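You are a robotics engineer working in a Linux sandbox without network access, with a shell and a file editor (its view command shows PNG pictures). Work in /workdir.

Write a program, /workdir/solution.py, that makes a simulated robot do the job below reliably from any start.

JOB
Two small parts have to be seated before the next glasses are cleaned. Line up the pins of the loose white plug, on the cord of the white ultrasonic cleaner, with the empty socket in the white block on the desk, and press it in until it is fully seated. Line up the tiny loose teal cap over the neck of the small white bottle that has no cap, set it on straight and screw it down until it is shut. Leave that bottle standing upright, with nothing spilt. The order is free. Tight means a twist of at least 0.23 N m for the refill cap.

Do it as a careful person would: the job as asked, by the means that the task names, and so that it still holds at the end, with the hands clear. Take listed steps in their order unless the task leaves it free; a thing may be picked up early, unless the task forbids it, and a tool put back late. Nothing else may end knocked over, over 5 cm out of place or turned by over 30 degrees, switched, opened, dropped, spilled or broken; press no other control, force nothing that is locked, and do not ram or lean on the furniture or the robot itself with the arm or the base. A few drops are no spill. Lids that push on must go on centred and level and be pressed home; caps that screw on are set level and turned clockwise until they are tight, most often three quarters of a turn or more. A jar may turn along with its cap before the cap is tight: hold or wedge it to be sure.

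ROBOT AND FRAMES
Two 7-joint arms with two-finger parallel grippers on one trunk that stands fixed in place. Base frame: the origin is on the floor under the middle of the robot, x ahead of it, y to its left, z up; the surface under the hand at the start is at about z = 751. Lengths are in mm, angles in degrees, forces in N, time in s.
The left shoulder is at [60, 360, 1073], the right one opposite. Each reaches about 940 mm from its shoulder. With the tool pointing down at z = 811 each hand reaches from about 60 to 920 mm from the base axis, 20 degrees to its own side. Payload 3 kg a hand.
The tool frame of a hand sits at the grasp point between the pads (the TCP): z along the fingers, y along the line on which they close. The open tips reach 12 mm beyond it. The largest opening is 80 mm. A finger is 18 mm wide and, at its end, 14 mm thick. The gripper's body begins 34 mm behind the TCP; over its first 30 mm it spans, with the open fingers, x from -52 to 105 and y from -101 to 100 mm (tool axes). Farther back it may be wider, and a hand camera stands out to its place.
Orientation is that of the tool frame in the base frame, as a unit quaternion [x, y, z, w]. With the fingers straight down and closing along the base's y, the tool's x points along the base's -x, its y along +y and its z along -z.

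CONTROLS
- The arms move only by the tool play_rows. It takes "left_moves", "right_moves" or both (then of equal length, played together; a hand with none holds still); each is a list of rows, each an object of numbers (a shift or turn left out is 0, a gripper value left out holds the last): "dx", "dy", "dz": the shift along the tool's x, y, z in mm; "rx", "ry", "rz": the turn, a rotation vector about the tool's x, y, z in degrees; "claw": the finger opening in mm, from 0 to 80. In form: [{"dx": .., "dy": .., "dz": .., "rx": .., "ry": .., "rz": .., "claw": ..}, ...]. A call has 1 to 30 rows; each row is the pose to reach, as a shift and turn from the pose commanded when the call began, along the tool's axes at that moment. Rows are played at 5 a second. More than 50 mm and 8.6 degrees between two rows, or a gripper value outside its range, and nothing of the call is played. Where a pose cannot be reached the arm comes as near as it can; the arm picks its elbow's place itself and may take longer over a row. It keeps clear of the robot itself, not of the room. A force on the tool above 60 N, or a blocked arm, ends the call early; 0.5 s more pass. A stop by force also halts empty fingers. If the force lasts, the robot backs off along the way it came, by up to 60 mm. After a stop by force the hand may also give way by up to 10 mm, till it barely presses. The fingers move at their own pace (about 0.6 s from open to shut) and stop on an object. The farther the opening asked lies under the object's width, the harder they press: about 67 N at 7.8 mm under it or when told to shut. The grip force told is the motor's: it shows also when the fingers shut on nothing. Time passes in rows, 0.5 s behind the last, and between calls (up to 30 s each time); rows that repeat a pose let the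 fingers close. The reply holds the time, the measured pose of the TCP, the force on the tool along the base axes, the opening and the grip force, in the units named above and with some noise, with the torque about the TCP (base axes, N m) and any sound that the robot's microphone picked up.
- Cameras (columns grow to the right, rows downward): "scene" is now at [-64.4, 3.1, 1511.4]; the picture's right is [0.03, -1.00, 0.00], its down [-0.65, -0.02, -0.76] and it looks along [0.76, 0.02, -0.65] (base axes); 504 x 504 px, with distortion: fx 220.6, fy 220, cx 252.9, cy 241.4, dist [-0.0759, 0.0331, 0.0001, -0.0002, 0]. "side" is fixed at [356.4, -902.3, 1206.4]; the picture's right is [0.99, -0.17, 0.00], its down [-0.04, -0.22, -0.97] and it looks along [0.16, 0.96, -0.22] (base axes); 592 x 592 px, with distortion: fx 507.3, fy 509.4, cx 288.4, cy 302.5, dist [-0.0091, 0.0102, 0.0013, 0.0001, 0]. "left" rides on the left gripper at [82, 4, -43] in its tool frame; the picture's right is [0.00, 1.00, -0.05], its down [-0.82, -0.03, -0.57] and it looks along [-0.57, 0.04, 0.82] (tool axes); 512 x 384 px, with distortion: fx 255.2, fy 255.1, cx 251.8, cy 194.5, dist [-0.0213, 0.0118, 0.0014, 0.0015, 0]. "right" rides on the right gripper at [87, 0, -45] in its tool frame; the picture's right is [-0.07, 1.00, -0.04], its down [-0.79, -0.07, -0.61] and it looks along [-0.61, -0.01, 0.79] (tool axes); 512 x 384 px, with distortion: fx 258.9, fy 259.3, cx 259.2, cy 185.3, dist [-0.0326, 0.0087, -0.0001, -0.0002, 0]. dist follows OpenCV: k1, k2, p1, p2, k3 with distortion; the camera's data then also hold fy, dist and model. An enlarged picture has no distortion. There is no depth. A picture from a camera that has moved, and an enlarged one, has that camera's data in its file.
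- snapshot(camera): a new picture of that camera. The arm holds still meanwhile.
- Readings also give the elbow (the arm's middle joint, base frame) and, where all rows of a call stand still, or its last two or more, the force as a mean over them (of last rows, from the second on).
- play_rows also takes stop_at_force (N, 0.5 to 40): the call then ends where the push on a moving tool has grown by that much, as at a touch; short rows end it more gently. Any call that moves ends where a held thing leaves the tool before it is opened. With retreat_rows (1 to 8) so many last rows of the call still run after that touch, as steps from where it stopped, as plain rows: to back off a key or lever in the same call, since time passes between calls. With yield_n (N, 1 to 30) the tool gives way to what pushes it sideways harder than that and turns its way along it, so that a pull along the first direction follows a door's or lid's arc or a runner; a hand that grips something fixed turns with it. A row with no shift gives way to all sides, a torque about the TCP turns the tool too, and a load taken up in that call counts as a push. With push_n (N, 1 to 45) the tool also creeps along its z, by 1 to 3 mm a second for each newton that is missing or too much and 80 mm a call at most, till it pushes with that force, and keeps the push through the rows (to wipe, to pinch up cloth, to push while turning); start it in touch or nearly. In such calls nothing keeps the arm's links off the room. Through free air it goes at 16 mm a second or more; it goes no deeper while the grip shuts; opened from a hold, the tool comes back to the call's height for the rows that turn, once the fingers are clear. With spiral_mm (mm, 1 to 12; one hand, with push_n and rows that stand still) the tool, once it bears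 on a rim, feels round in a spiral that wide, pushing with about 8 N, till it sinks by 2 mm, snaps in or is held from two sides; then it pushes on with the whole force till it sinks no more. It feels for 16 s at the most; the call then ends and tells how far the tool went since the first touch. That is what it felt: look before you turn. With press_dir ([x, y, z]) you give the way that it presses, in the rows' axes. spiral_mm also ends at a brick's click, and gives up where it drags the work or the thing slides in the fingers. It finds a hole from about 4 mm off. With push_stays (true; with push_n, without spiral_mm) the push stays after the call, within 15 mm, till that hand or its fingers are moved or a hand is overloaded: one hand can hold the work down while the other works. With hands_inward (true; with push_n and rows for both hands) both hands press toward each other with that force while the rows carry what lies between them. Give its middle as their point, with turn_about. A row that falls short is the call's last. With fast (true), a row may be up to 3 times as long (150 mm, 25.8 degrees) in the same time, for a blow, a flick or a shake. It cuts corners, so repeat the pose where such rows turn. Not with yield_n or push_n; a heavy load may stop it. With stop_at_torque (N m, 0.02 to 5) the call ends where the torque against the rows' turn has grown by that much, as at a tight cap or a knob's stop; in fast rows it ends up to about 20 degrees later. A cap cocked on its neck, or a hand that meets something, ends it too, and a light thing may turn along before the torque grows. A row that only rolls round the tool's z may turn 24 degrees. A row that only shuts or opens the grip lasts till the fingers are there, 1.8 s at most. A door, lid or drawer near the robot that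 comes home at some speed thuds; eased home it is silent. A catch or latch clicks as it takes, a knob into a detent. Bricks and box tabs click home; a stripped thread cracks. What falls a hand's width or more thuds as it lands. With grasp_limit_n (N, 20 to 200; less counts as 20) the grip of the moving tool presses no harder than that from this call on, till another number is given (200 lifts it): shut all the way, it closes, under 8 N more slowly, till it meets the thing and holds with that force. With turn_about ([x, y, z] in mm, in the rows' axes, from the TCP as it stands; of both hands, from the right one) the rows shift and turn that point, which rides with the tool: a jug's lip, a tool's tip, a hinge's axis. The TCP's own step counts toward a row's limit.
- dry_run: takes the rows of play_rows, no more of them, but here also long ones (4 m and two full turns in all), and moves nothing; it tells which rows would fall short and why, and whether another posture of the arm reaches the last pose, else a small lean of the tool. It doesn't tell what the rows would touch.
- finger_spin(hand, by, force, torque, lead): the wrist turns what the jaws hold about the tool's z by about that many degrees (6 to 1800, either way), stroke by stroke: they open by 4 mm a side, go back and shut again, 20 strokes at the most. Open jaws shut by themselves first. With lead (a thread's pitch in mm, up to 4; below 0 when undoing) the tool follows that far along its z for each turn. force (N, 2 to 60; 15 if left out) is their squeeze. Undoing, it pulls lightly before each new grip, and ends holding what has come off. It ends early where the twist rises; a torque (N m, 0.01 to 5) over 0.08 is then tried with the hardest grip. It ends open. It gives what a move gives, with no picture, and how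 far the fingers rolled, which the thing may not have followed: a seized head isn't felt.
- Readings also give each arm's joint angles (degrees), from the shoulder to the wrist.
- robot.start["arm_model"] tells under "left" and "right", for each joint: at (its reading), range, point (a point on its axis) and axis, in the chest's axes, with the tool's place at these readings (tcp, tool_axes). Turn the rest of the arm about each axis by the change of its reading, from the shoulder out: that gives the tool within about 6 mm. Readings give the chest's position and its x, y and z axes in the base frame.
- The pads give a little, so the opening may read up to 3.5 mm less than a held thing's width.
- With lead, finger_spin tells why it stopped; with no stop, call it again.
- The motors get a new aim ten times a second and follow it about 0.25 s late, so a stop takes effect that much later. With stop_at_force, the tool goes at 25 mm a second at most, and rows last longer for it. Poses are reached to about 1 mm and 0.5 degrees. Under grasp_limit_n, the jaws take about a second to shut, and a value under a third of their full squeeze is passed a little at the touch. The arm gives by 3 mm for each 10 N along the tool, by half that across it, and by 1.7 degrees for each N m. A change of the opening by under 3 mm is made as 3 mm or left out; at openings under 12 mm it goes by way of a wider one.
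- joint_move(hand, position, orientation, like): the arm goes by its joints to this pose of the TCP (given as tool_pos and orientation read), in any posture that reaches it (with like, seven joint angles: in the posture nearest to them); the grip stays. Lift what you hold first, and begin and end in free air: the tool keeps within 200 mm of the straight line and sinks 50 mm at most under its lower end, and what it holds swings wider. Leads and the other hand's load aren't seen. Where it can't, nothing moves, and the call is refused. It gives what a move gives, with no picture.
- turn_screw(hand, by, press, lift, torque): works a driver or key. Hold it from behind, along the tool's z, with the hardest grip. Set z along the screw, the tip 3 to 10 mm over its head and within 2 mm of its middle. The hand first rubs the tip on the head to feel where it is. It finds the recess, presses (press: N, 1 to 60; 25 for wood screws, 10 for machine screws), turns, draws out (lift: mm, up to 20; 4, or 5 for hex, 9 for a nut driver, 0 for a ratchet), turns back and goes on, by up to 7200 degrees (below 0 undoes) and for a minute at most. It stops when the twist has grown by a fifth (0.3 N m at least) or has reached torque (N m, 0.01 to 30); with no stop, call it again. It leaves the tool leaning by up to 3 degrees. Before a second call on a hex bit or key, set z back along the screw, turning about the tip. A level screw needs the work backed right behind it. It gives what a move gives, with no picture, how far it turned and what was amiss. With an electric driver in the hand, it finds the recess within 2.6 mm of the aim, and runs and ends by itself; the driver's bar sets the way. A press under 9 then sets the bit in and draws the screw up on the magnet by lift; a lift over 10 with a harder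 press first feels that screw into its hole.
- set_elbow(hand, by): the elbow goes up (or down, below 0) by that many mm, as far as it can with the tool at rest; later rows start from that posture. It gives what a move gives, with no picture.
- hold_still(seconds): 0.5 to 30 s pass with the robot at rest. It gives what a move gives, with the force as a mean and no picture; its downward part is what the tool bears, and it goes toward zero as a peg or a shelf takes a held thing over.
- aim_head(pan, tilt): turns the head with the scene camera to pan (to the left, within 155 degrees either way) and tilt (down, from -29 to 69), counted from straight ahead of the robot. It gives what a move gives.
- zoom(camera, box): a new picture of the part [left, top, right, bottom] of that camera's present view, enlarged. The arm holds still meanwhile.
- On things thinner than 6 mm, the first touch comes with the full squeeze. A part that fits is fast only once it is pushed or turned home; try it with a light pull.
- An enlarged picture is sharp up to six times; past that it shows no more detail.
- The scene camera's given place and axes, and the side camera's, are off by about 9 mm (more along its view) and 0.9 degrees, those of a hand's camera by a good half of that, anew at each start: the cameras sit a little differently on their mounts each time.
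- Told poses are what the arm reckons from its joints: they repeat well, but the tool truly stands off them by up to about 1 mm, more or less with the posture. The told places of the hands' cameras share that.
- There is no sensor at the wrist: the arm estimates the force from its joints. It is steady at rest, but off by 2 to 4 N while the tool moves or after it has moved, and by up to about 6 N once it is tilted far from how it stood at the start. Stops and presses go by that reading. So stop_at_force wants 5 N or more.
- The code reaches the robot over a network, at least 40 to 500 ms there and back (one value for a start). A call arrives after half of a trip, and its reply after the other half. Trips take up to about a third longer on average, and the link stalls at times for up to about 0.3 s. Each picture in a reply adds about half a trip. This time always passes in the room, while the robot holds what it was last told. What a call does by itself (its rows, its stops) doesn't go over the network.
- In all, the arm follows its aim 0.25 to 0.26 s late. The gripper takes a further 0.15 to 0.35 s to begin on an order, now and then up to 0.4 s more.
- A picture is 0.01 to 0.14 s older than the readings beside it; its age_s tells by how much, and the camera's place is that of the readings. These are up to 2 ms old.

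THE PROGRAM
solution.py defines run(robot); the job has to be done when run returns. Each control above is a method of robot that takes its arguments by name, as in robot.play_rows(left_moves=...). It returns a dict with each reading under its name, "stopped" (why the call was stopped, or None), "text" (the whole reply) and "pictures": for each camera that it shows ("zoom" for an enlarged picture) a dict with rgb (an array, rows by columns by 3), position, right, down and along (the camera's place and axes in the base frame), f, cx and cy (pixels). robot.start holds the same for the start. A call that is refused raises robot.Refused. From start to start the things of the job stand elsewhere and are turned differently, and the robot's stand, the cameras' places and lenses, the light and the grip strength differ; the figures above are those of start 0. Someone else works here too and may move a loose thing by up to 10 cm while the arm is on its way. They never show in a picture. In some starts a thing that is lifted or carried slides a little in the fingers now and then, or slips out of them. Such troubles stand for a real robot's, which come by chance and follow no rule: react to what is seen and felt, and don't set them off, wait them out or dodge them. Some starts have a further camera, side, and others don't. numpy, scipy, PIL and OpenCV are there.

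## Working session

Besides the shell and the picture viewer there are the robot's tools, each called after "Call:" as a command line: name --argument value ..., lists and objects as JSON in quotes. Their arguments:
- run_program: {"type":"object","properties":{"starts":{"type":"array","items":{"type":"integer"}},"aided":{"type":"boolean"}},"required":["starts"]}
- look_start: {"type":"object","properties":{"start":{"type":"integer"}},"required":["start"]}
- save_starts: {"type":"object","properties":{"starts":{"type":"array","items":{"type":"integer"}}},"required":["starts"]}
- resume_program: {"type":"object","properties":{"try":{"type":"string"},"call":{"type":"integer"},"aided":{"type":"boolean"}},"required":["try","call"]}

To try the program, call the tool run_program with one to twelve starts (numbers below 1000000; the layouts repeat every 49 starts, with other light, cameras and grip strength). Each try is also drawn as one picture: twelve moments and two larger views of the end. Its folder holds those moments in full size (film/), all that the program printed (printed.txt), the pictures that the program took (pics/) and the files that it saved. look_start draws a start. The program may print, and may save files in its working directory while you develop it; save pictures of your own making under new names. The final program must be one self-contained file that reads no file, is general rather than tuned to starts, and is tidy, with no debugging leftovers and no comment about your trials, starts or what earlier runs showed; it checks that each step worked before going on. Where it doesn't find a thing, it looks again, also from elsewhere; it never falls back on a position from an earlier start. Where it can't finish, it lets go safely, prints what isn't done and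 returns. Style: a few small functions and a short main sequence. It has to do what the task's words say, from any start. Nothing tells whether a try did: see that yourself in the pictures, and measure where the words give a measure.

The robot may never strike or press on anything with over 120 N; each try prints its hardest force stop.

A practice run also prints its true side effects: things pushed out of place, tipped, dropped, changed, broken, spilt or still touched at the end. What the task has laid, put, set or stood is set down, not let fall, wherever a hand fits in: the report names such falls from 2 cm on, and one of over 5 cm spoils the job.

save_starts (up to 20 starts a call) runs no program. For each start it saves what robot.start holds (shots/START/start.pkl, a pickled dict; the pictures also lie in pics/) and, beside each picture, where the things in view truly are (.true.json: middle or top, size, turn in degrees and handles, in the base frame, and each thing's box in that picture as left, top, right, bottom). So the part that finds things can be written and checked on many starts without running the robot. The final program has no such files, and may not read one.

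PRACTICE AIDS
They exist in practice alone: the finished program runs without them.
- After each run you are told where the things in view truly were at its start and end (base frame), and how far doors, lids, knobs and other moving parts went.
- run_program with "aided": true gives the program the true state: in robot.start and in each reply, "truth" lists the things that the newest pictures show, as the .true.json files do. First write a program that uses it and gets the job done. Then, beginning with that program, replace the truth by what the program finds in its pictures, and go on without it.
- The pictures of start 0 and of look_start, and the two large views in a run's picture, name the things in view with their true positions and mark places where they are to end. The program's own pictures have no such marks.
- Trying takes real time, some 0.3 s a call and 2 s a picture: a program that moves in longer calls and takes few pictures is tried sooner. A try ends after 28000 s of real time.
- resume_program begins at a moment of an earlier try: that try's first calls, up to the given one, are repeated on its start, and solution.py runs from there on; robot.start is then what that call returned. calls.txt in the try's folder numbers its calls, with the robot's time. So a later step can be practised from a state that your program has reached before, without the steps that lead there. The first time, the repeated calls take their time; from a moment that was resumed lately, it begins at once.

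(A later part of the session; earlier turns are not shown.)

```bash
cd /workdir && mkdir -p dev && cat > dev/truth.py <<'E'
import json,glob,pickle
def things(s):
    out={}
    for f in glob.glob(f'/workdir/shots/{s}/pics/*.true.json'):
        for t in json.load(open(f))['things']:
            n=t['name']
            if n=='refill cap' and t['centre'][2]>800: n='other cap'
            if n in out and out[n]['centre']!=t['centre']: n=n+'2'
            out[n]=t
    return out
if __name__=='__main__':
    names=set()
    for s in range(60):
        T=things(s); names|=set(T)
        def f(n):
            t=T.get(n)
            if not t: return 'None'
            return '%s %s y%d t%d'%([int(x) for x in t['centre']],[int(x) for x in t['size']],t['yaw'],t['tilt'])
        print(s,'P',f('ultrasonic cleaner plug'),'S',f('socket'),'B',f('refill bottle'),'C',f('refill cap'))
    print(names)
    for s in range(60):
        T=things(s)
        print(s,'U',f('ultrasonic cleaner'),'K',f('keyboard'),'O',f('other cap'), T.get('ultrasonic cleaner cord',{}).get('top_z'))
E
python3 dev/truth.py
```

```text
0 P [597, -12, 773] [36, 40, 43] y-139 t18 S [845, -198, 831] [84, 84, 22] y-86 t90 B [306, 183, 803] [44, 44, 104] y168 t0 C [455, -96, 759] [26, 26, 15] y-89 t0
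1 P [860, -31, 765] [36, 40, 43] y84 t28 S [861, -240, 824] [84, 84, 22] y-88 t90 B [355, 170, 796] [44, 44, 104] y70 t0 C [465, -137, 752] [26, 26, 15] y-48 t0
2 P [808, -42, 762] [36, 40, 43] y-54 t25 S [806, -154, 821] [84, 84, 22] y-88 t90 B [455, 114, 793] [44, 44, 104] y151 t0 C None
3 P [569, -2, 768] [36, 40, 43] y23 t25 S [849, -127, 827] [84, 84, 22] y-88 t90 B [513, -113, 799] [44, 44, 104] y-179 t0 C [452, -20, 755] [26, 26, 15] y-102 t0
4 P [782, -19, 765] [36, 40, 43] y170 t29 S [902, -167, 824] [84, 84, 22] y-92 t90 B [488, 121, 796] [44, 44, 104] y136 t0 C [525, -47, 751] [26, 26, 15] y-129 t0
5 P [762, -23, 778] [36, 40, 43] y63 t13 S [973, -184, 836] [84, 84, 22] y-90 t90 B [446, -19, 808] [44, 44, 104] y-167 t0 C None
6 P [667, 11, 765] [36, 40, 43] y50 t26 S [799, -203, 824] [84, 84, 22] y-96 t90 B [325, 201, 796] [44, 44, 104] y124 t0 C [445, -44, 751] [26, 26, 15] y-155 t0
7 P [817, -100, 773] [36, 40, 43] y-52 t25 S [812, -228, 832] [84, 84, 22] y-95 t90 B [444, 82, 804] [44, 44, 104] y-38 t0 C None
8 P [876, 88, 772] [36, 40, 43] y46 t27 S [922, -52, 832] [84, 84, 22] y-83 t90 B [575, 62, 804] [44, 44, 104] y-82 t0 C [528, 9, 759] [26, 26, 15] y-68 t0
9 P [730, -92, 775] [36, 40, 43] y-149 t33 S [972, -150, 834] [84, 84, 22] y-88 t90 B [457, 129, 806] [44, 44, 104] y178 t0 C [586, -63, 761] [26, 26, 15] y-104 t0
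10 P [657, -86, 767] [36, 40, 43] y144 t47 S [801, -198, 824] [84, 84, 22] y-90 t90 B [457, 94, 796] [44, 44, 104] y-110 t0 C [418, -90, 751] [26, 26, 15] y-124 t0
11 P [691, 81, 775] [36, 40, 43] y77 t27 S [794, -134, 834] [84, 84, 22] y-92 t90 B [432, 53, 806] [44, 44, 104] y-68 t0 C [403, -1, 762] [26, 26, 15] y-55 t0
12 P [681, 53, 777] [36, 40, 43] y21 t23 S [930, -140, 835] [84, 84, 22] y-90 t90 B [440, 88, 807] [44, 44, 104] y38 t0 C None
13 P [746, -56, 762] [36, 40, 43] y-43 t28 S [909, -231, 821] [84, 84, 22] y-93 t90 B [535, 182, 793] [44, 44, 104] y-49 t0 C [527, -88, 748] [26, 26, 15] y-54 t0
14 P [669, 83, 764] [36, 40, 43] y107 t1 S [937, -76, 821] [84, 84, 22] y-84 t90 B [546, 194, 793] [44, 44, 104] y-57 t0 C None
15 P [869, -14, 772] [36, 40, 43] y-107 t1 S [929, -207, 829] [84, 84, 22] y-95 t90 B [444, 164, 801] [44, 44, 104] y152 t0 C [556, -66, 757] [26, 26, 15] y-127 t0
16 P [724, -78, 763] [36, 40, 43] y-78 t37 S [764, -200, 819] [84, 84, 22] y-97 t90 B [430, -117, 791] [44, 44, 104] y64 t0 C None
17 P [700, 9, 763] [36, 40, 43] y101 t46 S [919, -172, 820] [84, 84, 22] y-91 t90 B [505, 48, 792] [44, 44, 104] y152 t0 C [536, -66, 748] [26, 26, 15] y-110 t0
18 P [631, 20, 764] [36, 40, 43] y-33 t18 S [796, -62, 822] [84, 84, 22] y-87 t90 B [342, 104, 794] [44, 44, 104] y-75 t0 C None
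19 P [761, -83, 775] [36, 40, 43] y121 t29 S [824, -189, 834] [84, 84, 22] y-89 t90 B [401, 144, 806] [44, 44, 104] y-42 t0 C [448, -85, 762] [26, 26, 15] y-57 t0
20 P [671, -83, 771] [36, 40, 43] y159 t14 S [900, -235, 828] [84, 84, 22] y-94 t90 B [485, 1, 800] [44, 44, 104] y-146 t0 C [527, -82, 756] [26, 26, 15] y-47 t0
21 P [828, -85, 769] [36, 40, 43] y7 t29 S [913, -164, 829] [84, 84, 22] y-92 t90 B [588, 201, 801] [44, 44, 104] y138 t0 C [538, -19, 756] [26, 26, 15] y-34 t0
22 P [604, 28, 775] [36, 40, 43] y158 t25 S [775, -187, 834] [84, 84, 22] y-95 t90 B [328, 119, 806] [44, 44, 104] y-169 t0 C None
23 P [866, 54, 760] [36, 40, 43] y-35 t25 S [952, -49, 819] [84, 84, 22] y-85 t90 B [497, 328, 791] [44, 44, 104] y-36 t0 C [564, 40, 746] [26, 26, 15] y-80 t0
24 P [697, 29, 774] [36, 40, 43] y160 t35 S [894, -227, 835] [84, 84, 22] y-95 t90 B [568, -142, 807] [44, 44, 104] y-34 t0 C [520, -85, 762] [26, 26, 15] y-61 t0
25 P [729, 27, 774] [36, 40, 43] y13 t48 S [938, -104, 831] [84, 84, 22] y-89 t90 B [540, 94, 803] [44, 44, 104] y-149 t0 C [562, -10, 759] [26, 26, 15] y-76 t0
26 P [875, -63, 770] [36, 40, 43] y112 t30 S [944, -211, 829] [84, 84, 22] y-93 t90 B [481, 60, 801] [44, 44, 104] y136 t0 C None
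27 P [609, 58, 778] [36, 40, 43] y125 t8 S [830, -150, 836] [84, 84, 22] y-90 t90 B [475, 198, 807] [44, 44, 104] y124 t0 C [441, -39, 763] [26, 26, 15] y-96 t0
28 P [786, 75, 760] [36, 40, 43] y-25 t25 S [921, -96, 819] [84, 84, 22] y-87 t90 B [417, -42, 791] [44, 44, 104] y52 t0 C None
29 P [559, -14, 772] [36, 40, 43] y135 t1 S [817, -124, 829] [84, 84, 22] y-91 t90 B [427, 160, 801] [44, 44, 104] y101 t0 C None
30 P [713, -110, 778] [36, 40, 43] y178 t14 S [901, -249, 836] [84, 84, 22] y-94 t90 B [438, 90, 808] [44, 44, 104] y-126 t0 C None
31 P [768, 50, 776] [36, 40, 43] y127 t27 S [916, -162, 835] [84, 84, 22] y-88 t90 B [424, -127, 807] [44, 44, 104] y127 t0 C [535, -46, 762] [26, 26, 15] y-98 t0
32 P [708, -14, 774] [36, 40, 43] y-153 t45 S [951, -277, 837] [84, 84, 22] y-96 t90 B [553, 68, 809] [44, 44, 104] y-103 t0 C [590, -137, 764] [26, 26, 15] y-72 t0
33 P [861, 45, 763] [36, 40, 43] y-115 t13 S [830, -145, 820] [84, 84, 22] y-90 t90 B [387, 273, 792] [44, 44, 104] y150 t0 C None
34 P [806, 2, 773] [36, 40, 43] y135 t29 S [827, -176, 832] [84, 84, 22] y-88 t90 B [385, 151, 804] [44, 44, 104] y-31 t0 C None
35 P [621, -63, 765] [36, 40, 43] y112 t17 S [822, -270, 823] [84, 84, 22] y-91 t90 B [435, 224, 795] [44, 44, 104] y-4 t0 C [452, -146, 750] [26, 26, 15] y-62 t0
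36 P [700, -90, 767] [36, 40, 43] y-58 t70 S [924, -294, 828] [84, 84, 22] y-96 t90 B [580, 120, 800] [44, 44, 104] y-47 t0 C [565, -131, 755] [26, 26, 15] y-38 t0
37 P [580, 35, 760] [36, 40, 43] y-104 t28 S [825, -130, 819] [84, 84, 22] y-86 t90 B [426, 176, 791] [44, 44, 104] y172 t0 C [424, -40, 746] [26, 26, 15] y-30 t0
38 P [583, 19, 764] [36, 40, 43] y60 t28 S [783, -135, 823] [84, 84, 22] y-93 t90 B [387, 156, 795] [44, 44, 104] y-125 t0 C None
39 P [779, -44, 769] [36, 40, 43] y-145 t45 S [968, -255, 831] [84, 84, 22] y-94 t90 B [471, 142, 803] [44, 44, 104] y-128 t0 C [588, -105, 759] [26, 26, 15] y-75 t0
40 P [696, 22, 773] [36, 40, 43] y76 t1 S [984, -152, 830] [84, 84, 22] y-90 t90 B [555, 117, 802] [44, 44, 104] y36 t0 C [607, -40, 757] [26, 26, 15] y-94 t0
41 P [609, 96, 779] [36, 40, 43] y47 t4 S [862, -67, 836] [84, 84, 22] y-87 t90 B [417, 281, 808] [44, 44, 104] y127 t0 C [476, 40, 764] [26, 26, 15] y-44 t0
42 P [768, -8, 778] [36, 40, 43] y16 t17 S [904, -199, 836] [84, 84, 22] y-93 t90 B [540, 263, 807] [44, 44, 104] y150 t0 C [538, -59, 763] [26, 26, 15] y-90 t0
43 P [621, -76, 780] [36, 40, 43] y-66 t1 S [841, -188, 837] [84, 84, 22] y-96 t90 B [349, -60, 809] [44, 44, 104] y92 t0 C [470, -45, 764] [26, 26, 15] y-80 t0
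44 P [759, 28, 777] [36, 40, 43] y-170 t19 S [785, -112, 835] [84, 84, 22] y-92 t90 B [436, 122, 807] [44, 44, 104] y-174 t0 C [398, 18, 762] [26, 26, 15] y-70 t0
45 P [830, -94, 760] [36, 40, 43] y70 t29 S [829, -242, 819] [84, 84, 22] y-87 t90 B [404, 141, 791] [44, 44, 104] y60 t0 C [454, -149, 746] [26, 26, 15] y-80 t0
46 P [832, 49, 770] [36, 40, 43] y67 t28 S [917, -78, 829] [84, 84, 22] y-86 t90 B [561, 285, 801] [44, 44, 104] y112 t0 C [523, 17, 757] [26, 26, 15] y-88 t0
47 P [570, 15, 770] [36, 40, 43] y94 t3 S [830, -181, 827] [84, 84, 22] y-94 t90 B [328, 5, 799] [44, 44, 104] y136 t0 C [458, -33, 754] [26, 26, 15] y-142 t0
48 P [703, 66, 771] [36, 40, 43] y84 t0 S [958, -91, 828] [84, 84, 22] y-86 t90 B [603, 181, 800] [44, 44, 104] y-45 t0 C None
49 P [591, -24, 773] [36, 40, 43] y-136 t22 S [845, -198, 831] [84, 84, 22] y-86 t90 B [306, 183, 803] [44, 44, 104] y168 t0 C [455, -96, 759] [26, 26, 15] y-89 t0
50 P [862, -34, 765] [36, 40, 43] y84 t28 S [861, -240, 824] [84, 84, 22] y-88 t90 B [355, 170, 796] [44, 44, 104] y70 t0 C [465, -137, 752] [26, 26, 15] y-48 t0
51 P [809, -41, 762] [36, 40, 43] y-54 t25 S [806, -154, 821] [84, 84, 22] y-88 t90 B [455, 114, 793] [44, 44, 104] y151 t0 C [414, -38, 748] [26, 26, 15] y-78 t0
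52 P [569, -2, 768] [36, 40, 43] y23 t25 S [849, -127, 827] [84, 84, 22] y-88 t90 B [513, -113, 799] [44, 44, 104] y-179 t0 C [452, -20, 755] [26, 26, 15] y-102 t0
53 P [782, -20, 765] [36, 40, 43] y169 t29 S [902, -167, 824] [84, 84, 22] y-92 t90 B [488, 121, 796] [44, 44, 104] y136 t0 C [525, -47, 751] [26, 26, 15] y-129 t0
54 P [762, -23, 778] [36, 40, 43] y63 t13 S [973, -184, 836] [84, 84, 22] y-90 t90 B [446, -19, 808] [44, 44, 104] y-166 t0 C [600, -66, 763] [26, 26, 15] y-52 t0
55 P [668, 12, 765] [36, 40, 43] y48 t26 S [799, -203, 824] [84, 84, 22] y-96 t90 B [325, 201, 796] [44, 44, 104] y124 t0 C [445, -44, 751] [26, 26, 15] y-155 t0
56 P [817, -100, 773] [36, 40, 43] y-52 t25 S [812, -228, 832] [84, 84, 22] y-95 t90 B [444, 82, 804] [44, 44, 104] y-38 t0 C None
57 P [875, 89, 772] [36, 40, 43] y45 t27 S [922, -52, 832] [84, 84, 22] y-83 t90 B [575, 62, 804] [44, 44, 104] y-82 t0 C None
58 P [730, -92, 775] [36, 40, 43] y-149 t33 S [972, -150, 834] [84, 84, 22] y-88 t90 B [457, 129, 806] [44, 44, 104] y178 t0 C [586, -63, 761] [26, 26, 15] y-104 t0
59 P [660, -102, 766] [36, 40, 43] y157 t43 S [801, -198, 824] [84, 84, 22] y-90 t90 B [457, 94, 796] [44, 44, 104] y-110 t0 C [418, -90, 751] [26, 26, 15] y-124 t0
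{'lens brush', 'keyboard', 'cleaner start button', 'monitor screen', 'reading glasses left temple', 'funnel', 'empty refill bottle', 'ultrasonic cleaner cord', 'socket', 'cleaner lid', 'reading glasses', 'refill cap', 'thumb stick', 'upper controller button', 'refill bottle', 'ultrasonic cleaner', 'measuring jug', 'computer power button', 'lower controller button', 'reading glasses right temple', 'monitor power button', 'computer mouse', 'other cap', 'desk lamp', 'ultrasonic cleaner plug'}
0 U [622, 183, 794] [205, 125, 82] y-86 t0 K [834, 110, 1041] [421, 127, 27] y-95 t0 O [555, 468, 852] [26, 26, 15] y-111 t0 850.0
1 U [651, 148, 787] [205, 125, 82] y-88 t0 K [891, 73, 1033] [430, 125, 25] y-102 t0 O [577, 440, 845] [26, 26, 15] y-120 t0 None
2 U [597, 235, 783] [205, 125, 82] y-88 t0 K [791, 160, 1031] [446, 127, 28] y-85 t0 O None None
3 U [640, 261, 790] [205, 125, 82] y-88 t0 K [866, 224, 1036] [407, 137, 26] y-88 t0 O None 800.0
4 U [720, 235, 787] [205, 125, 82] y-92 t0 K [930, 194, 1033] [415, 135, 26] y-86 t0 O [666, 529, 845] [26, 26, 15] y-69 t0 None
5 U [776, 211, 798] [205, 125, 82] y-90 t0 K [966, 141, 1044] [452, 127, 25] y-88 t0 O [710, 506, 857] [26, 26, 15] y-53 t0 None
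6 U [644, 210, 786] [205, 125, 82] y-96 t0 K [829, 131, 1033] [407, 135, 27] y-94 t0 O [614, 505, 845] [26, 26, 15] y-115 t0 767.0
7 U [650, 183, 794] [205, 125, 82] y-95 t0 K [833, 97, 1041] [415, 145, 28] y-93 t0 O [613, 475, 853] [26, 26, 15] y-62 t0 None
8 U [679, 316, 794] [205, 125, 82] y-83 t0 K [876, 270, 1042] [456, 145, 28] y-81 t0 O [578, 603, 852] [26, 26, 15] y-123 t0 None
9 U [760, 237, 796] [205, 125, 82] y-88 t0 K [953, 174, 1042] [461, 128, 24] y-86 t0 O [692, 539, 855] [26, 26, 15] y-71 t0 None
10 U [606, 198, 786] [205, 125, 82] y-90 t0 K [795, 127, 1033] [466, 126, 25] y-88 t0 O [545, 510, 845] [26, 26, 15] y-83 t0 None
11 U [611, 268, 797] [205, 125, 82] y-92 t0 K [799, 191, 1043] [440, 138, 26] y-90 t0 O [560, 568, 855] [26, 26, 15] y-69 t0 778.0
12 U [734, 256, 798] [205, 125, 82] y-90 t0 K [956, 154, 1045] [410, 128, 27] y-100 t0 O None None
13 U [732, 174, 784] [205, 125, 82] y-93 t0 K None O [680, 480, 842] [26, 26, 15] y-110 t0 816.0
14 U [700, 297, 783] [205, 125, 82] y-84 t0 K None O [609, 580, 842] [26, 26, 15] y-74 t0 None
15 U [765, 203, 792] [205, 125, 82] y-95 t0 K [949, 117, 1039] [476, 133, 26] y-93 t0 O None None
16 U [615, 215, 782] [205, 125, 82] y-97 t0 K [817, 146, 1029] [436, 141, 27] y-102 t0 O None 788.0
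17 U None K None O None 821.0
18 U [576, 321, 785] [205, 125, 82] y-87 t0 K [779, 270, 1032] [438, 130, 26] y-81 t0 O [507, 623, 843] [26, 26, 15] y-91 t0 None
19 U [619, 202, 797] [205, 125, 82] y-89 t0 K [819, 152, 1044] [425, 145, 27] y-93 t0 O [562, 490, 855] [26, 26, 15] y-35 t0 770.0
20 U [729, 172, 791] [205, 125, 82] y-94 t0 K [927, 90, 1038] [407, 131, 28] y-87 t0 O None 834.0
21 U [732, 239, 791] [205, 125, 82] y-92 t0 K [919, 161, 1038] [461, 130, 27] y-90 t0 O [678, 537, 849] [26, 26, 15] y-69 t0 None
22 U [614, 224, 796] [205, 125, 82] y-95 t0 K [817, 144, 1042] [425, 133, 25] y-96 t0 O [572, 523, 855] [26, 26, 15] y-88 t0 826.0
23 U [723, 329, 781] [205, 125, 82] y-85 t0 K [927, 296, 1027] [435, 134, 24] y-86 t0 O [653, 616, 840] [26, 26, 15] y-48 t0 None
24 U None K [916, 97, 1044] [469, 133, 25] y-93 t0 O None None
25 U [733, 287, 794] [205, 125, 82] y-89 t0 K [924, 221, 1040] [451, 136, 26] y-87 t0 O None None
26 U [766, 193, 791] [205, 125, 82] y-93 t0 K None O None None
27 U [635, 246, 798] [205, 125, 82] y-90 t0 K [825, 175, 1044] [439, 141, 26] y-88 t0 O [596, 541, 856] [26, 26, 15] y-127 t0 844.0
28 U [706, 289, 781] [205, 125, 82] y-87 t0 K [912, 216, 1028] [430, 145, 25] y-92 t0 O None None
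29 U [628, 275, 791] [205, 125, 82] y-91 t0 K [816, 201, 1037] [475, 132, 24] y-89 t0 O [574, 569, 850] [26, 26, 15] y-147 t0 None
30 U [732, 159, 798] [205, 125, 82] y-94 t0 K [929, 60, 1045] [426, 146, 27] y-99 t0 O None None
31 U [705, 226, 797] [205, 125, 82] y-88 t0 K [898, 163, 1044] [451, 141, 26] y-86 t0 O None None
32 U [792, 135, 799] [205, 125, 82] y-96 t0 K [979, 37, 1046] [410, 135, 25] y-91 t0 O [777, 437, 858] [26, 26, 15] y-81 t0 877.0
33 U [636, 251, 783] [205, 125, 82] y-90 t0 K [825, 180, 1029] [472, 127, 26] y-88 t0 O [591, 545, 841] [26, 26, 15] y-145 t0 858.0
34 U [618, 212, 794] [205, 125, 82] y-88 t0 K [810, 148, 1041] [456, 138, 26] y-86 t0 O [542, 505, 853] [26, 26, 15] y-132 t0 None
35 U [635, 130, 785] [205, 125, 82] y-91 t0 K [823, 55, 1031] [462, 145, 25] y-89 t0 O [595, 440, 843] [26, 26, 15] y-105 t0 798.0
36 U [770, 120, 790] [205, 125, 82] y-96 t0 K [951, 30, 1037] [430, 144, 26] y-94 t0 O [745, 414, 849] [26, 26, 15] y-135 t0 797.0
37 U [603, 251, 781] [205, 125, 82] y-86 t0 K [797, 194, 1027] [462, 139, 24] y-84 t0 O [535, 534, 840] [26, 26, 15] y-61 t0 819.0
38 U [604, 268, 785] [205, 125, 82] y-93 t0 K [791, 190, 1032] [417, 143, 26] y-91 t0 O [565, 564, 844] [26, 26, 15] y-138 t0 766.0
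39 U [801, 153, 794] [205, 125, 82] y-94 t0 K [986, 69, 1040] [464, 125, 25] y-92 t0 O [772, 469, 852] [26, 26, 15] y-113 t0 None
40 U [790, 245, 792] [205, 125, 82] y-90 t0 K [980, 173, 1040] [441, 142, 28] y-88 t0 O [729, 540, 851] [26, 26, 15] y-77 t0 None
41 U [643, 317, 799] [205, 125, 82] y-87 t0 K [837, 257, 1045] [476, 140, 24] y-85 t0 O [578, 613, 857] [26, 26, 15] y-141 t0 None
42 U None K None O None 794.0
43 U [683, 224, 800] [205, 125, 82] y-96 t0 K [865, 136, 1047] [450, 142, 28] y-94 t0 O [655, 532, 858] [26, 26, 15] y-94 t0 823.0
44 U [602, 290, 797] [205, 125, 82] y-92 t0 K [808, 237, 1044] [425, 136, 26] y-92 t0 O None 855.0
45 U [614, 143, 781] [205, 125, 82] y-87 t0 K [813, 52, 1028] [416, 135, 26] y-86 t0 O [543, 453, 840] [26, 26, 15] y-33 t0 None
46 U [695, 304, 792] [205, 125, 82] y-86 t0 K None O [615, 608, 850] [26, 26, 15] y-102 t0 771.0
47 U [661, 227, 789] [205, 125, 82] y-94 t0 K [849, 181, 1035] [407, 140, 25] y-99 t0 O [620, 521, 847] [26, 26, 15] y-131 t0 823.0
48 U [730, 287, 790] [205, 125, 82] y-86 t0 K [925, 232, 1037] [407, 138, 26] y-84 t0 O [642, 577, 849] [26, 26, 15] y-44 t0 None
49 U [622, 183, 794] [205, 125, 82] y-86 t0 K [834, 110, 1041] [421, 127, 27] y-95 t0 O [555, 468, 852] [26, 26, 15] y-111 t0 849.0
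50 U [651, 148, 787] [205, 125, 82] y-88 t0 K [891, 73, 1033] [430, 125, 25] y-102 t0 O [577, 440, 845] [26, 26, 15] y-120 t0 None
51 U [597, 235, 783] [205, 125, 82] y-88 t0 K [791, 160, 1031] [446, 127, 28] y-85 t0 O None 769.0
52 U [640, 261, 790] [205, 125, 82] y-88 t0 K [866, 224, 1036] [407, 137, 26] y-88 t0 O None 800.0
53 U [720, 235, 787] [205, 125, 82] y-92 t0 K [930, 194, 1033] [415, 135, 26] y-86 t0 O None None
54 U [776, 211, 798] [205, 125, 82] y-90 t0 K [966, 141, 1044] [452, 127, 25] y-88 t0 O [710, 507, 857] [26, 26, 15] y-53 t0 802.0
55 U [644, 210, 786] [205, 125, 82] y-96 t0 K [829, 131, 1033] [407, 135, 27] y-94 t0 O [614, 505, 845] [26, 26, 15] y-115 t0 767.0
56 U [650, 183, 794] [205, 125, 82] y-95 t0 K [833, 97, 1041] [415, 145, 28] y-93 t0 O [613, 475, 853] [26, 26, 15] y-62 t0 None
57 U [679, 316, 794] [205, 125, 82] y-83 t0 K [876, 270, 1042] [456, 145, 28] y-81 t0 O [578, 603, 852] [26, 26, 15] y-123 t0 None
58 U [760, 237, 796] [205, 125, 82] y-88 t0 K [953, 174, 1042] [461, 128, 24] y-86 t0 O None None
59 U [606, 198, 786] [205, 125, 82] y-90 t0 K [795, 127, 1033] [466, 126, 25] y-88 t0 O [545, 510, 845] [26, 26, 15] y-83 t0 822.0
```

```bash
cd /workdir && cat > dev/mont.py <<'E'
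import sys,cv2,numpy as np
def mont(files,out,cols=3,scale=1.0,crop=None,labels=None):
    ims=[]
    for i,f in enumerate(files):
        im=cv2.imread(f) if isinstance(f,str) else f
        if im is None: continue
        if crop: im=im[crop[1]:crop[3],crop[0]:crop[2]]
        if scale!=1: im=cv2.resize(im,None,fx=scale,fy=scale,interpolation=cv2.INTER_CUBIC if scale>1 else cv2.INTER_AREA)
        im=im.copy()
        lab=labels[i] if labels else (f[-30:] if isinstance(f,str) else '')
        cv2.putText(im,str(lab),(3,12),0,0.4,(0,255,255),1)
        ims.append(im)
    h=max(i.shape[0] for i in ims);w=max(i.shape[1] for i in ims)
    rows=(len(ims)+cols-1)//cols
    M=np.zeros((rows*h,cols*w,3),np.uint8)
    for k,i in enumerate(ims):
        M[k//cols*h:k//cols*h+i.shape[0],k%cols*w:k%cols*w+i.shape[1]]=i
    cv2.imwrite(out,M)
if __name__=='__main__':
    mont(sys.argv[4:],sys.argv[1],int(sys.argv[2]),float(sys.argv[3]))
E
python3 dev/mont.py /tmp/a.png 3 1 shots/{1,2,3,8,10,16}/pics/000_side.png
python3 dev/mont.py /tmp/b.png 3 1 shots/{1,2,3,8,10,16,24,32,36}/pics/000_scene.png
python3 -c "
import sys; sys.path.insert(0,'dev')
from truth import *
seen=set()
for s in range(60):
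    for n,t in things(s).items():
        if n not in seen or n in ('empty refill bottle',): print(s,t); seen.add(n)
"
```

```text
0 {'name': 'ultrasonic cleaner plug', 'centre': [597.0, -12.0, 773.0], 'size': [36.0, 40.0, 43.0], 'yaw': -139.0, 'tilt': 18, 'foot_top_z': [747.0, 800.0], 'box': [82, 117, 112, 145]}
0 {'name': 'socket', 'centre': [845.0, -198.0, 831.0], 'size': [84.0, 84.0, 22.0], 'yaw': -86.0, 'tilt': 90, 'foot_top_z': [789.0, 873.0], 'box': [3, 232, 67, 266]}
0 {'name': 'refill bottle', 'centre': [306.0, 183.0, 803.0], 'size': [44.0, 44.0, 104.0], 'yaw': 168.0, 'tilt': 0, 'foot_top_z': [751.0, 855.0]}
0 {'name': 'cleaner lid', 'centre': [633.0, 183.0, 845.0], 'handles': [[583.0, 180.0, 845.0]], 'moves': 'turns', 'axis': [-0.07, 1.0, 0.0], 'pivot': [681.0, 187.0, 838.0], 'now': -0.0, 'shut_open': [0.0, 98.0], 'box': [146, 130, 261, 188]}
0 {'name': 'keyboard', 'centre': [834.0, 110.0, 1041.0], 'size': [421.0, 127.0, 27.0], 'yaw': -95.0, 'tilt': 0, 'foot_top_z': [1027.0, 1055.0], 'box': [-10, 310, 300, 368]}
0 {'name': 'cleaner start button', 'centre': [576.0, 119.0, 835.0], 'handles': [[576.0, 119.0, 837.0]], 'moves': 'slides', 'axis': [0.0, 0.0, -1.0], 'now': -0.0, 'shut_open': [0.0, 2.0], 'box': [157, 122, 168, 132]}
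0 {'name': 'refill cap', 'centre': [555.0, 468.0, 852.0], 'size': [26.0, 26.0, 15.0], 'yaw': -111.0, 'tilt': 0, 'foot_top_z': [845.0, 860.0], 'box': [373, 106, 393, 125]}
0 {'name': 'ultrasonic cleaner', 'centre': [622.0, 183.0, 794.0], 'size': [205.0, 125.0, 82.0], 'yaw': -86.0, 'tilt': 0, 'foot_top_z': [753.0, 835.0], 'box': [139, 102, 265, 186]}
0 {'name': 'ultrasonic cleaner cord', 'centre': [656.0, 1.0, 804.0], 'corners': [[709.0, -20.0, 772.0], [651.0, 81.0, 767.0], [569.0, 13.0, 819.0], [709.0, -44.0, 807.0]], 'top_z': 850.0, 'box': [84, 118, 149, 193]}
0 {'name': 'refill cap', 'centre': [455.0, -96.0, 759.0], 'size': [26.0, 26.0, 15.0], 'yaw': -89.0, 'tilt': 0, 'foot_top_z': [751.0, 766.0], 'box': [6, 27, 31, 47]}
1 {'name': 'empty refill bottle', 'centre': [577.0, 440.0, 798.0], 'size': [44.0, 44.0, 104.0], 'yaw': -120.0, 'tilt': 0, 'foot_top_z': [746.0, 850.0], 'box': [399, 55, 457, 98]}
1 {'name': 'monitor screen', 'centre': [947.0, 479.0, 1252.0], 'handles': [[939.0, 479.0, 1408.0]], 'moves': 'turns', 'axis': [-0.03, 1.0, 0.0], 'pivot': [972.0, 480.0, 1196.0], 'now': -0.0, 'shut_open': [0.0, 15.0]}
2 {'name': 'reading glasses', 'centre': [745.0, 140.0, 764.0], 'size': [139.0, 14.0, 44.0], 'yaw': -80.0, 'tilt': 1, 'foot_top_z': [742.0, 787.0], 'box': [187, 178, 252, 200]}
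6 {'name': 'computer mouse', 'centre': [990.0, -55.0, 1039.0], 'size': [59.0, 106.0, 38.0], 'yaw': -100.0, 'tilt': 0, 'foot_top_z': [1020.0, 1058.0], 'box': [-6, 324, 9, 339]}
7 {'name': 'empty refill bottle', 'centre': [613.0, 475.0, 805.0], 'size': [44.0, 44.0, 104.0], 'yaw': -62.0, 'tilt': 0, 'foot_top_z': [753.0, 857.0], 'box': [384, 185, 438, 237]}
8 {'name': 'lens brush', 'centre': [664.0, 480.0, 760.0], 'size': [137.0, 15.0, 13.0], 'yaw': 34.0, 'tilt': 0, 'foot_top_z': [753.0, 766.0], 'handles': [[649.0, 470.0, 760.0]], 'box': [362, 110, 399, 173]}
11 {'name': 'reading glasses right temple', 'centre': [833.0, 234.0, 776.0], 'handles': [[839.0, 235.0, 781.0]], 'moves': 'turns', 'axis': [-0.02, 0.0, -1.0], 'pivot': [754.0, 228.0, 785.0], 'now': 0.0, 'shut_open': [88.0, 0.0], 'box': [272, 199, 275, 238]}
11 {'name': 'reading glasses left temple', 'centre': [846.0, 111.0, 776.0], 'handles': [[852.0, 111.0, 781.0]], 'moves': 'turns', 'axis': [0.02, 0.0, 1.0], 'pivot': [767.0, 101.0, 785.0], 'now': 0.0, 'shut_open': [84.0, 0.0], 'box': [202, 200, 218, 238]}
11 {'name': 'computer power button', 'centre': [932.0, 319.0, 901.0], 'handles': [[930.0, 319.0, 901.0]], 'moves': 'slides', 'axis': [1.0, 0.09, 0.0], 'now': -0.0, 'shut_open': [0.0, 2.0], 'box': [312, 314, 321, 320]}
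13 {'name': 'empty refill bottle', 'centre': [680.0, 480.0, 795.0], 'size': [44.0, 44.0, 104.0], 'yaw': -110.0, 'tilt': 0, 'foot_top_z': [743.0, 847.0], 'box': [340, 200, 377, 245]}
13 {'name': 'measuring jug', 'centre': [547.0, 569.0, 814.0], 'size': [173.0, 120.0, 145.0], 'yaw': -93.0, 'tilt': 0, 'foot_top_z': [741.0, 886.0], 'handles': [[543.0, 489.0, 821.0]], 'box': [384, 124, 517, 231]}
16 {'name': 'desk lamp', 'centre': [859.0, -408.0, 967.0], 'size': [170.0, 374.0, 456.0], 'yaw': -117.0, 'tilt': 0, 'foot_top_z': [739.0, 1195.0], 'box': [-21, 231, 39, 314]}
19 {'name': 'empty refill bottle', 'centre': [562.0, 490.0, 808.0], 'size': [44.0, 44.0, 104.0], 'yaw': -35.0, 'tilt': 0, 'foot_top_z': [756.0, 860.0], 'box': [439, 86, 515, 142]}
21 {'name': 'empty refill bottle', 'centre': [678.0, 537.0, 802.0], 'size': [44.0, 44.0, 104.0], 'yaw': -69.0, 'tilt': 0, 'foot_top_z': [750.0, 854.0], 'box': [373, 142, 422, 187]}
22 {'name': 'empty refill bottle', 'centre': [572.0, 523.0, 807.0], 'size': [44.0, 44.0, 104.0], 'yaw': -88.0, 'tilt': 0, 'foot_top_z': [755.0, 859.0], 'box': [438, 107, 501, 159]}
27 {'name': 'empty refill bottle', 'centre': [596.0, 541.0, 809.0], 'size': [44.0, 44.0, 104.0], 'yaw': -127.0, 'tilt': 0, 'foot_top_z': [757.0, 861.0], 'box': [383, 149, 434, 199]}
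28 {'name': 'monitor power button', 'centre': [993.0, 408.0, 1114.0], 'handles': [[991.0, 408.0, 1114.0]], 'moves': 'slides', 'axis': [1.0, 0.05, 0.0], 'now': -0.0, 'shut_open': [0.0, 2.0], 'box': [347, 378, 355, 388]}
29 {'name': 'empty refill bottle', 'centre': [574.0, 569.0, 802.0], 'size': [44.0, 44.0, 104.0], 'yaw': -147.0, 'tilt': 0, 'foot_top_z': [750.0, 854.0], 'box': [399, 38, 467, 86]}
33 {'name': 'empty refill bottle', 'centre': [591.0, 545.0, 794.0], 'size': [44.0, 44.0, 104.0], 'yaw': -145.0, 'tilt': 0, 'foot_top_z': [742.0, 846.0], 'box': [400, 115, 461, 164]}
34 {'name': 'empty refill bottle', 'centre': [542.0, 505.0, 805.0], 'size': [44.0, 44.0, 104.0], 'yaw': -132.0, 'tilt': 0, 'foot_top_z': [753.0, 857.0], 'box': [366, 74, 424, 115]}
34 {'name': 'thumb stick', 'centre': [800.0, 486.0, 806.0], 'handles': [[800.0, 486.0, 808.0]], 'moves': 'turns', 'axis': [-0.1, -0.99, -0.03], 'pivot': [800.0, 487.0, 793.0], 'now': 0.0, 'shut_open': [0.0, 20.0], 'box': [329, 225, 337, 232]}
35 {'name': 'empty refill bottle', 'centre': [595.0, 440.0, 796.0], 'size': [44.0, 44.0, 104.0], 'yaw': -105.0, 'tilt': 0, 'foot_top_z': [744.0, 848.0], 'box': [423, 99, 484, 161]}
35 {'name': 'funnel', 'centre': [675.0, 486.0, 771.0], 'size': [50.0, 43.0, 53.0], 'yaw': -101.0, 'tilt': 0, 'foot_top_z': [744.0, 798.0], 'box': [434, 157, 469, 191]}
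36 {'name': 'empty refill bottle', 'centre': [745.0, 414.0, 801.0], 'size': [44.0, 44.0, 104.0], 'yaw': -135.0, 'tilt': 0, 'foot_top_z': [749.0, 853.0], 'box': [405, 187, 463, 237]}
37 {'name': 'empty refill bottle', 'centre': [535.0, 534.0, 792.0], 'size': [44.0, 44.0, 104.0], 'yaw': -61.0, 'tilt': 0, 'foot_top_z': [740.0, 844.0], 'box': [412, 44, 479, 90]}
38 {'name': 'empty refill bottle', 'centre': [565.0, 564.0, 796.0], 'size': [44.0, 44.0, 104.0], 'yaw': -138.0, 'tilt': 0, 'foot_top_z': [744.0, 848.0], 'box': [372, 46, 438, 94]}
39 {'name': 'empty refill bottle', 'centre': [772.0, 469.0, 805.0], 'size': [44.0, 44.0, 104.0], 'yaw': -113.0, 'tilt': 0, 'foot_top_z': [753.0, 857.0], 'box': [392, 143, 446, 197]}
40 {'name': 'empty refill bottle', 'centre': [729.0, 540.0, 803.0], 'size': [44.0, 44.0, 104.0], 'yaw': -77.0, 'tilt': 0, 'foot_top_z': [751.0, 855.0], 'box': [369, 148, 417, 194]}
41 {'name': 'empty refill bottle', 'centre': [578.0, 613.0, 810.0], 'size': [44.0, 44.0, 104.0], 'yaw': -141.0, 'tilt': 0, 'foot_top_z': [758.0, 862.0], 'box': [395, 84, 466, 142]}
45 {'name': 'empty refill bottle', 'centre': [543.0, 453.0, 792.0], 'size': [44.0, 44.0, 104.0], 'yaw': -33.0, 'tilt': 0, 'foot_top_z': [740.0, 844.0], 'box': [457, 22, 531, 73]}
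47 {'name': 'empty refill bottle', 'centre': [620.0, 521.0, 800.0], 'size': [44.0, 44.0, 104.0], 'yaw': -131.0, 'tilt': 0, 'foot_top_z': [748.0, 852.0], 'box': [504, 54, 516, 85]}
49 {'name': 'empty refill bottle', 'centre': [555.0, 468.0, 805.0], 'size': [44.0, 44.0, 104.0], 'yaw': -111.0, 'tilt': 0, 'foot_top_z': [753.0, 857.0], 'box': [354, 133, 405, 183]}
50 {'name': 'empty refill bottle', 'centre': [577.0, 440.0, 798.0], 'size': [44.0, 44.0, 104.0], 'yaw': -120.0, 'tilt': 0, 'foot_top_z': [746.0, 850.0], 'box': [336, 90, 379, 129]}
54 {'name': 'empty refill bottle', 'centre': [710.0, 507.0, 809.0], 'size': [44.0, 44.0, 104.0], 'yaw': -53.0, 'tilt': 0, 'foot_top_z': [757.0, 861.0], 'box': [436, 83, 509, 134]}
55 {'name': 'empty refill bottle', 'centre': [614.0, 505.0, 797.0], 'size': [44.0, 44.0, 104.0], 'yaw': -115.0, 'tilt': 0, 'foot_top_z': [745.0, 849.0], 'box': [328, 90, 384, 140]}
55 {'name': 'lower controller button', 'centre': [867.0, 506.0, 792.0], 'handles': [[867.0, 506.0, 793.0]], 'moves': 'slides', 'axis': [0.0, 0.03, -1.0], 'now': -0.0, 'shut_open': [0.0, 2.0], 'box': [333, 255, 339, 261]}
56 {'name': 'empty refill bottle', 'centre': [613.0, 475.0, 805.0], 'size': [44.0, 44.0, 104.0], 'yaw': -62.0, 'tilt': 0, 'foot_top_z': [753.0, 857.0], 'box': [444, 10, 516, 76]}
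56 {'name': 'upper controller button', 'centre': [846.0, 416.0, 801.0], 'handles': [[846.0, 416.0, 802.0]], 'moves': 'slides', 'axis': [0.01, 0.03, -1.0], 'now': -0.0, 'shut_open': [0.0, 2.0], 'box': [357, 214, 364, 221]}
```

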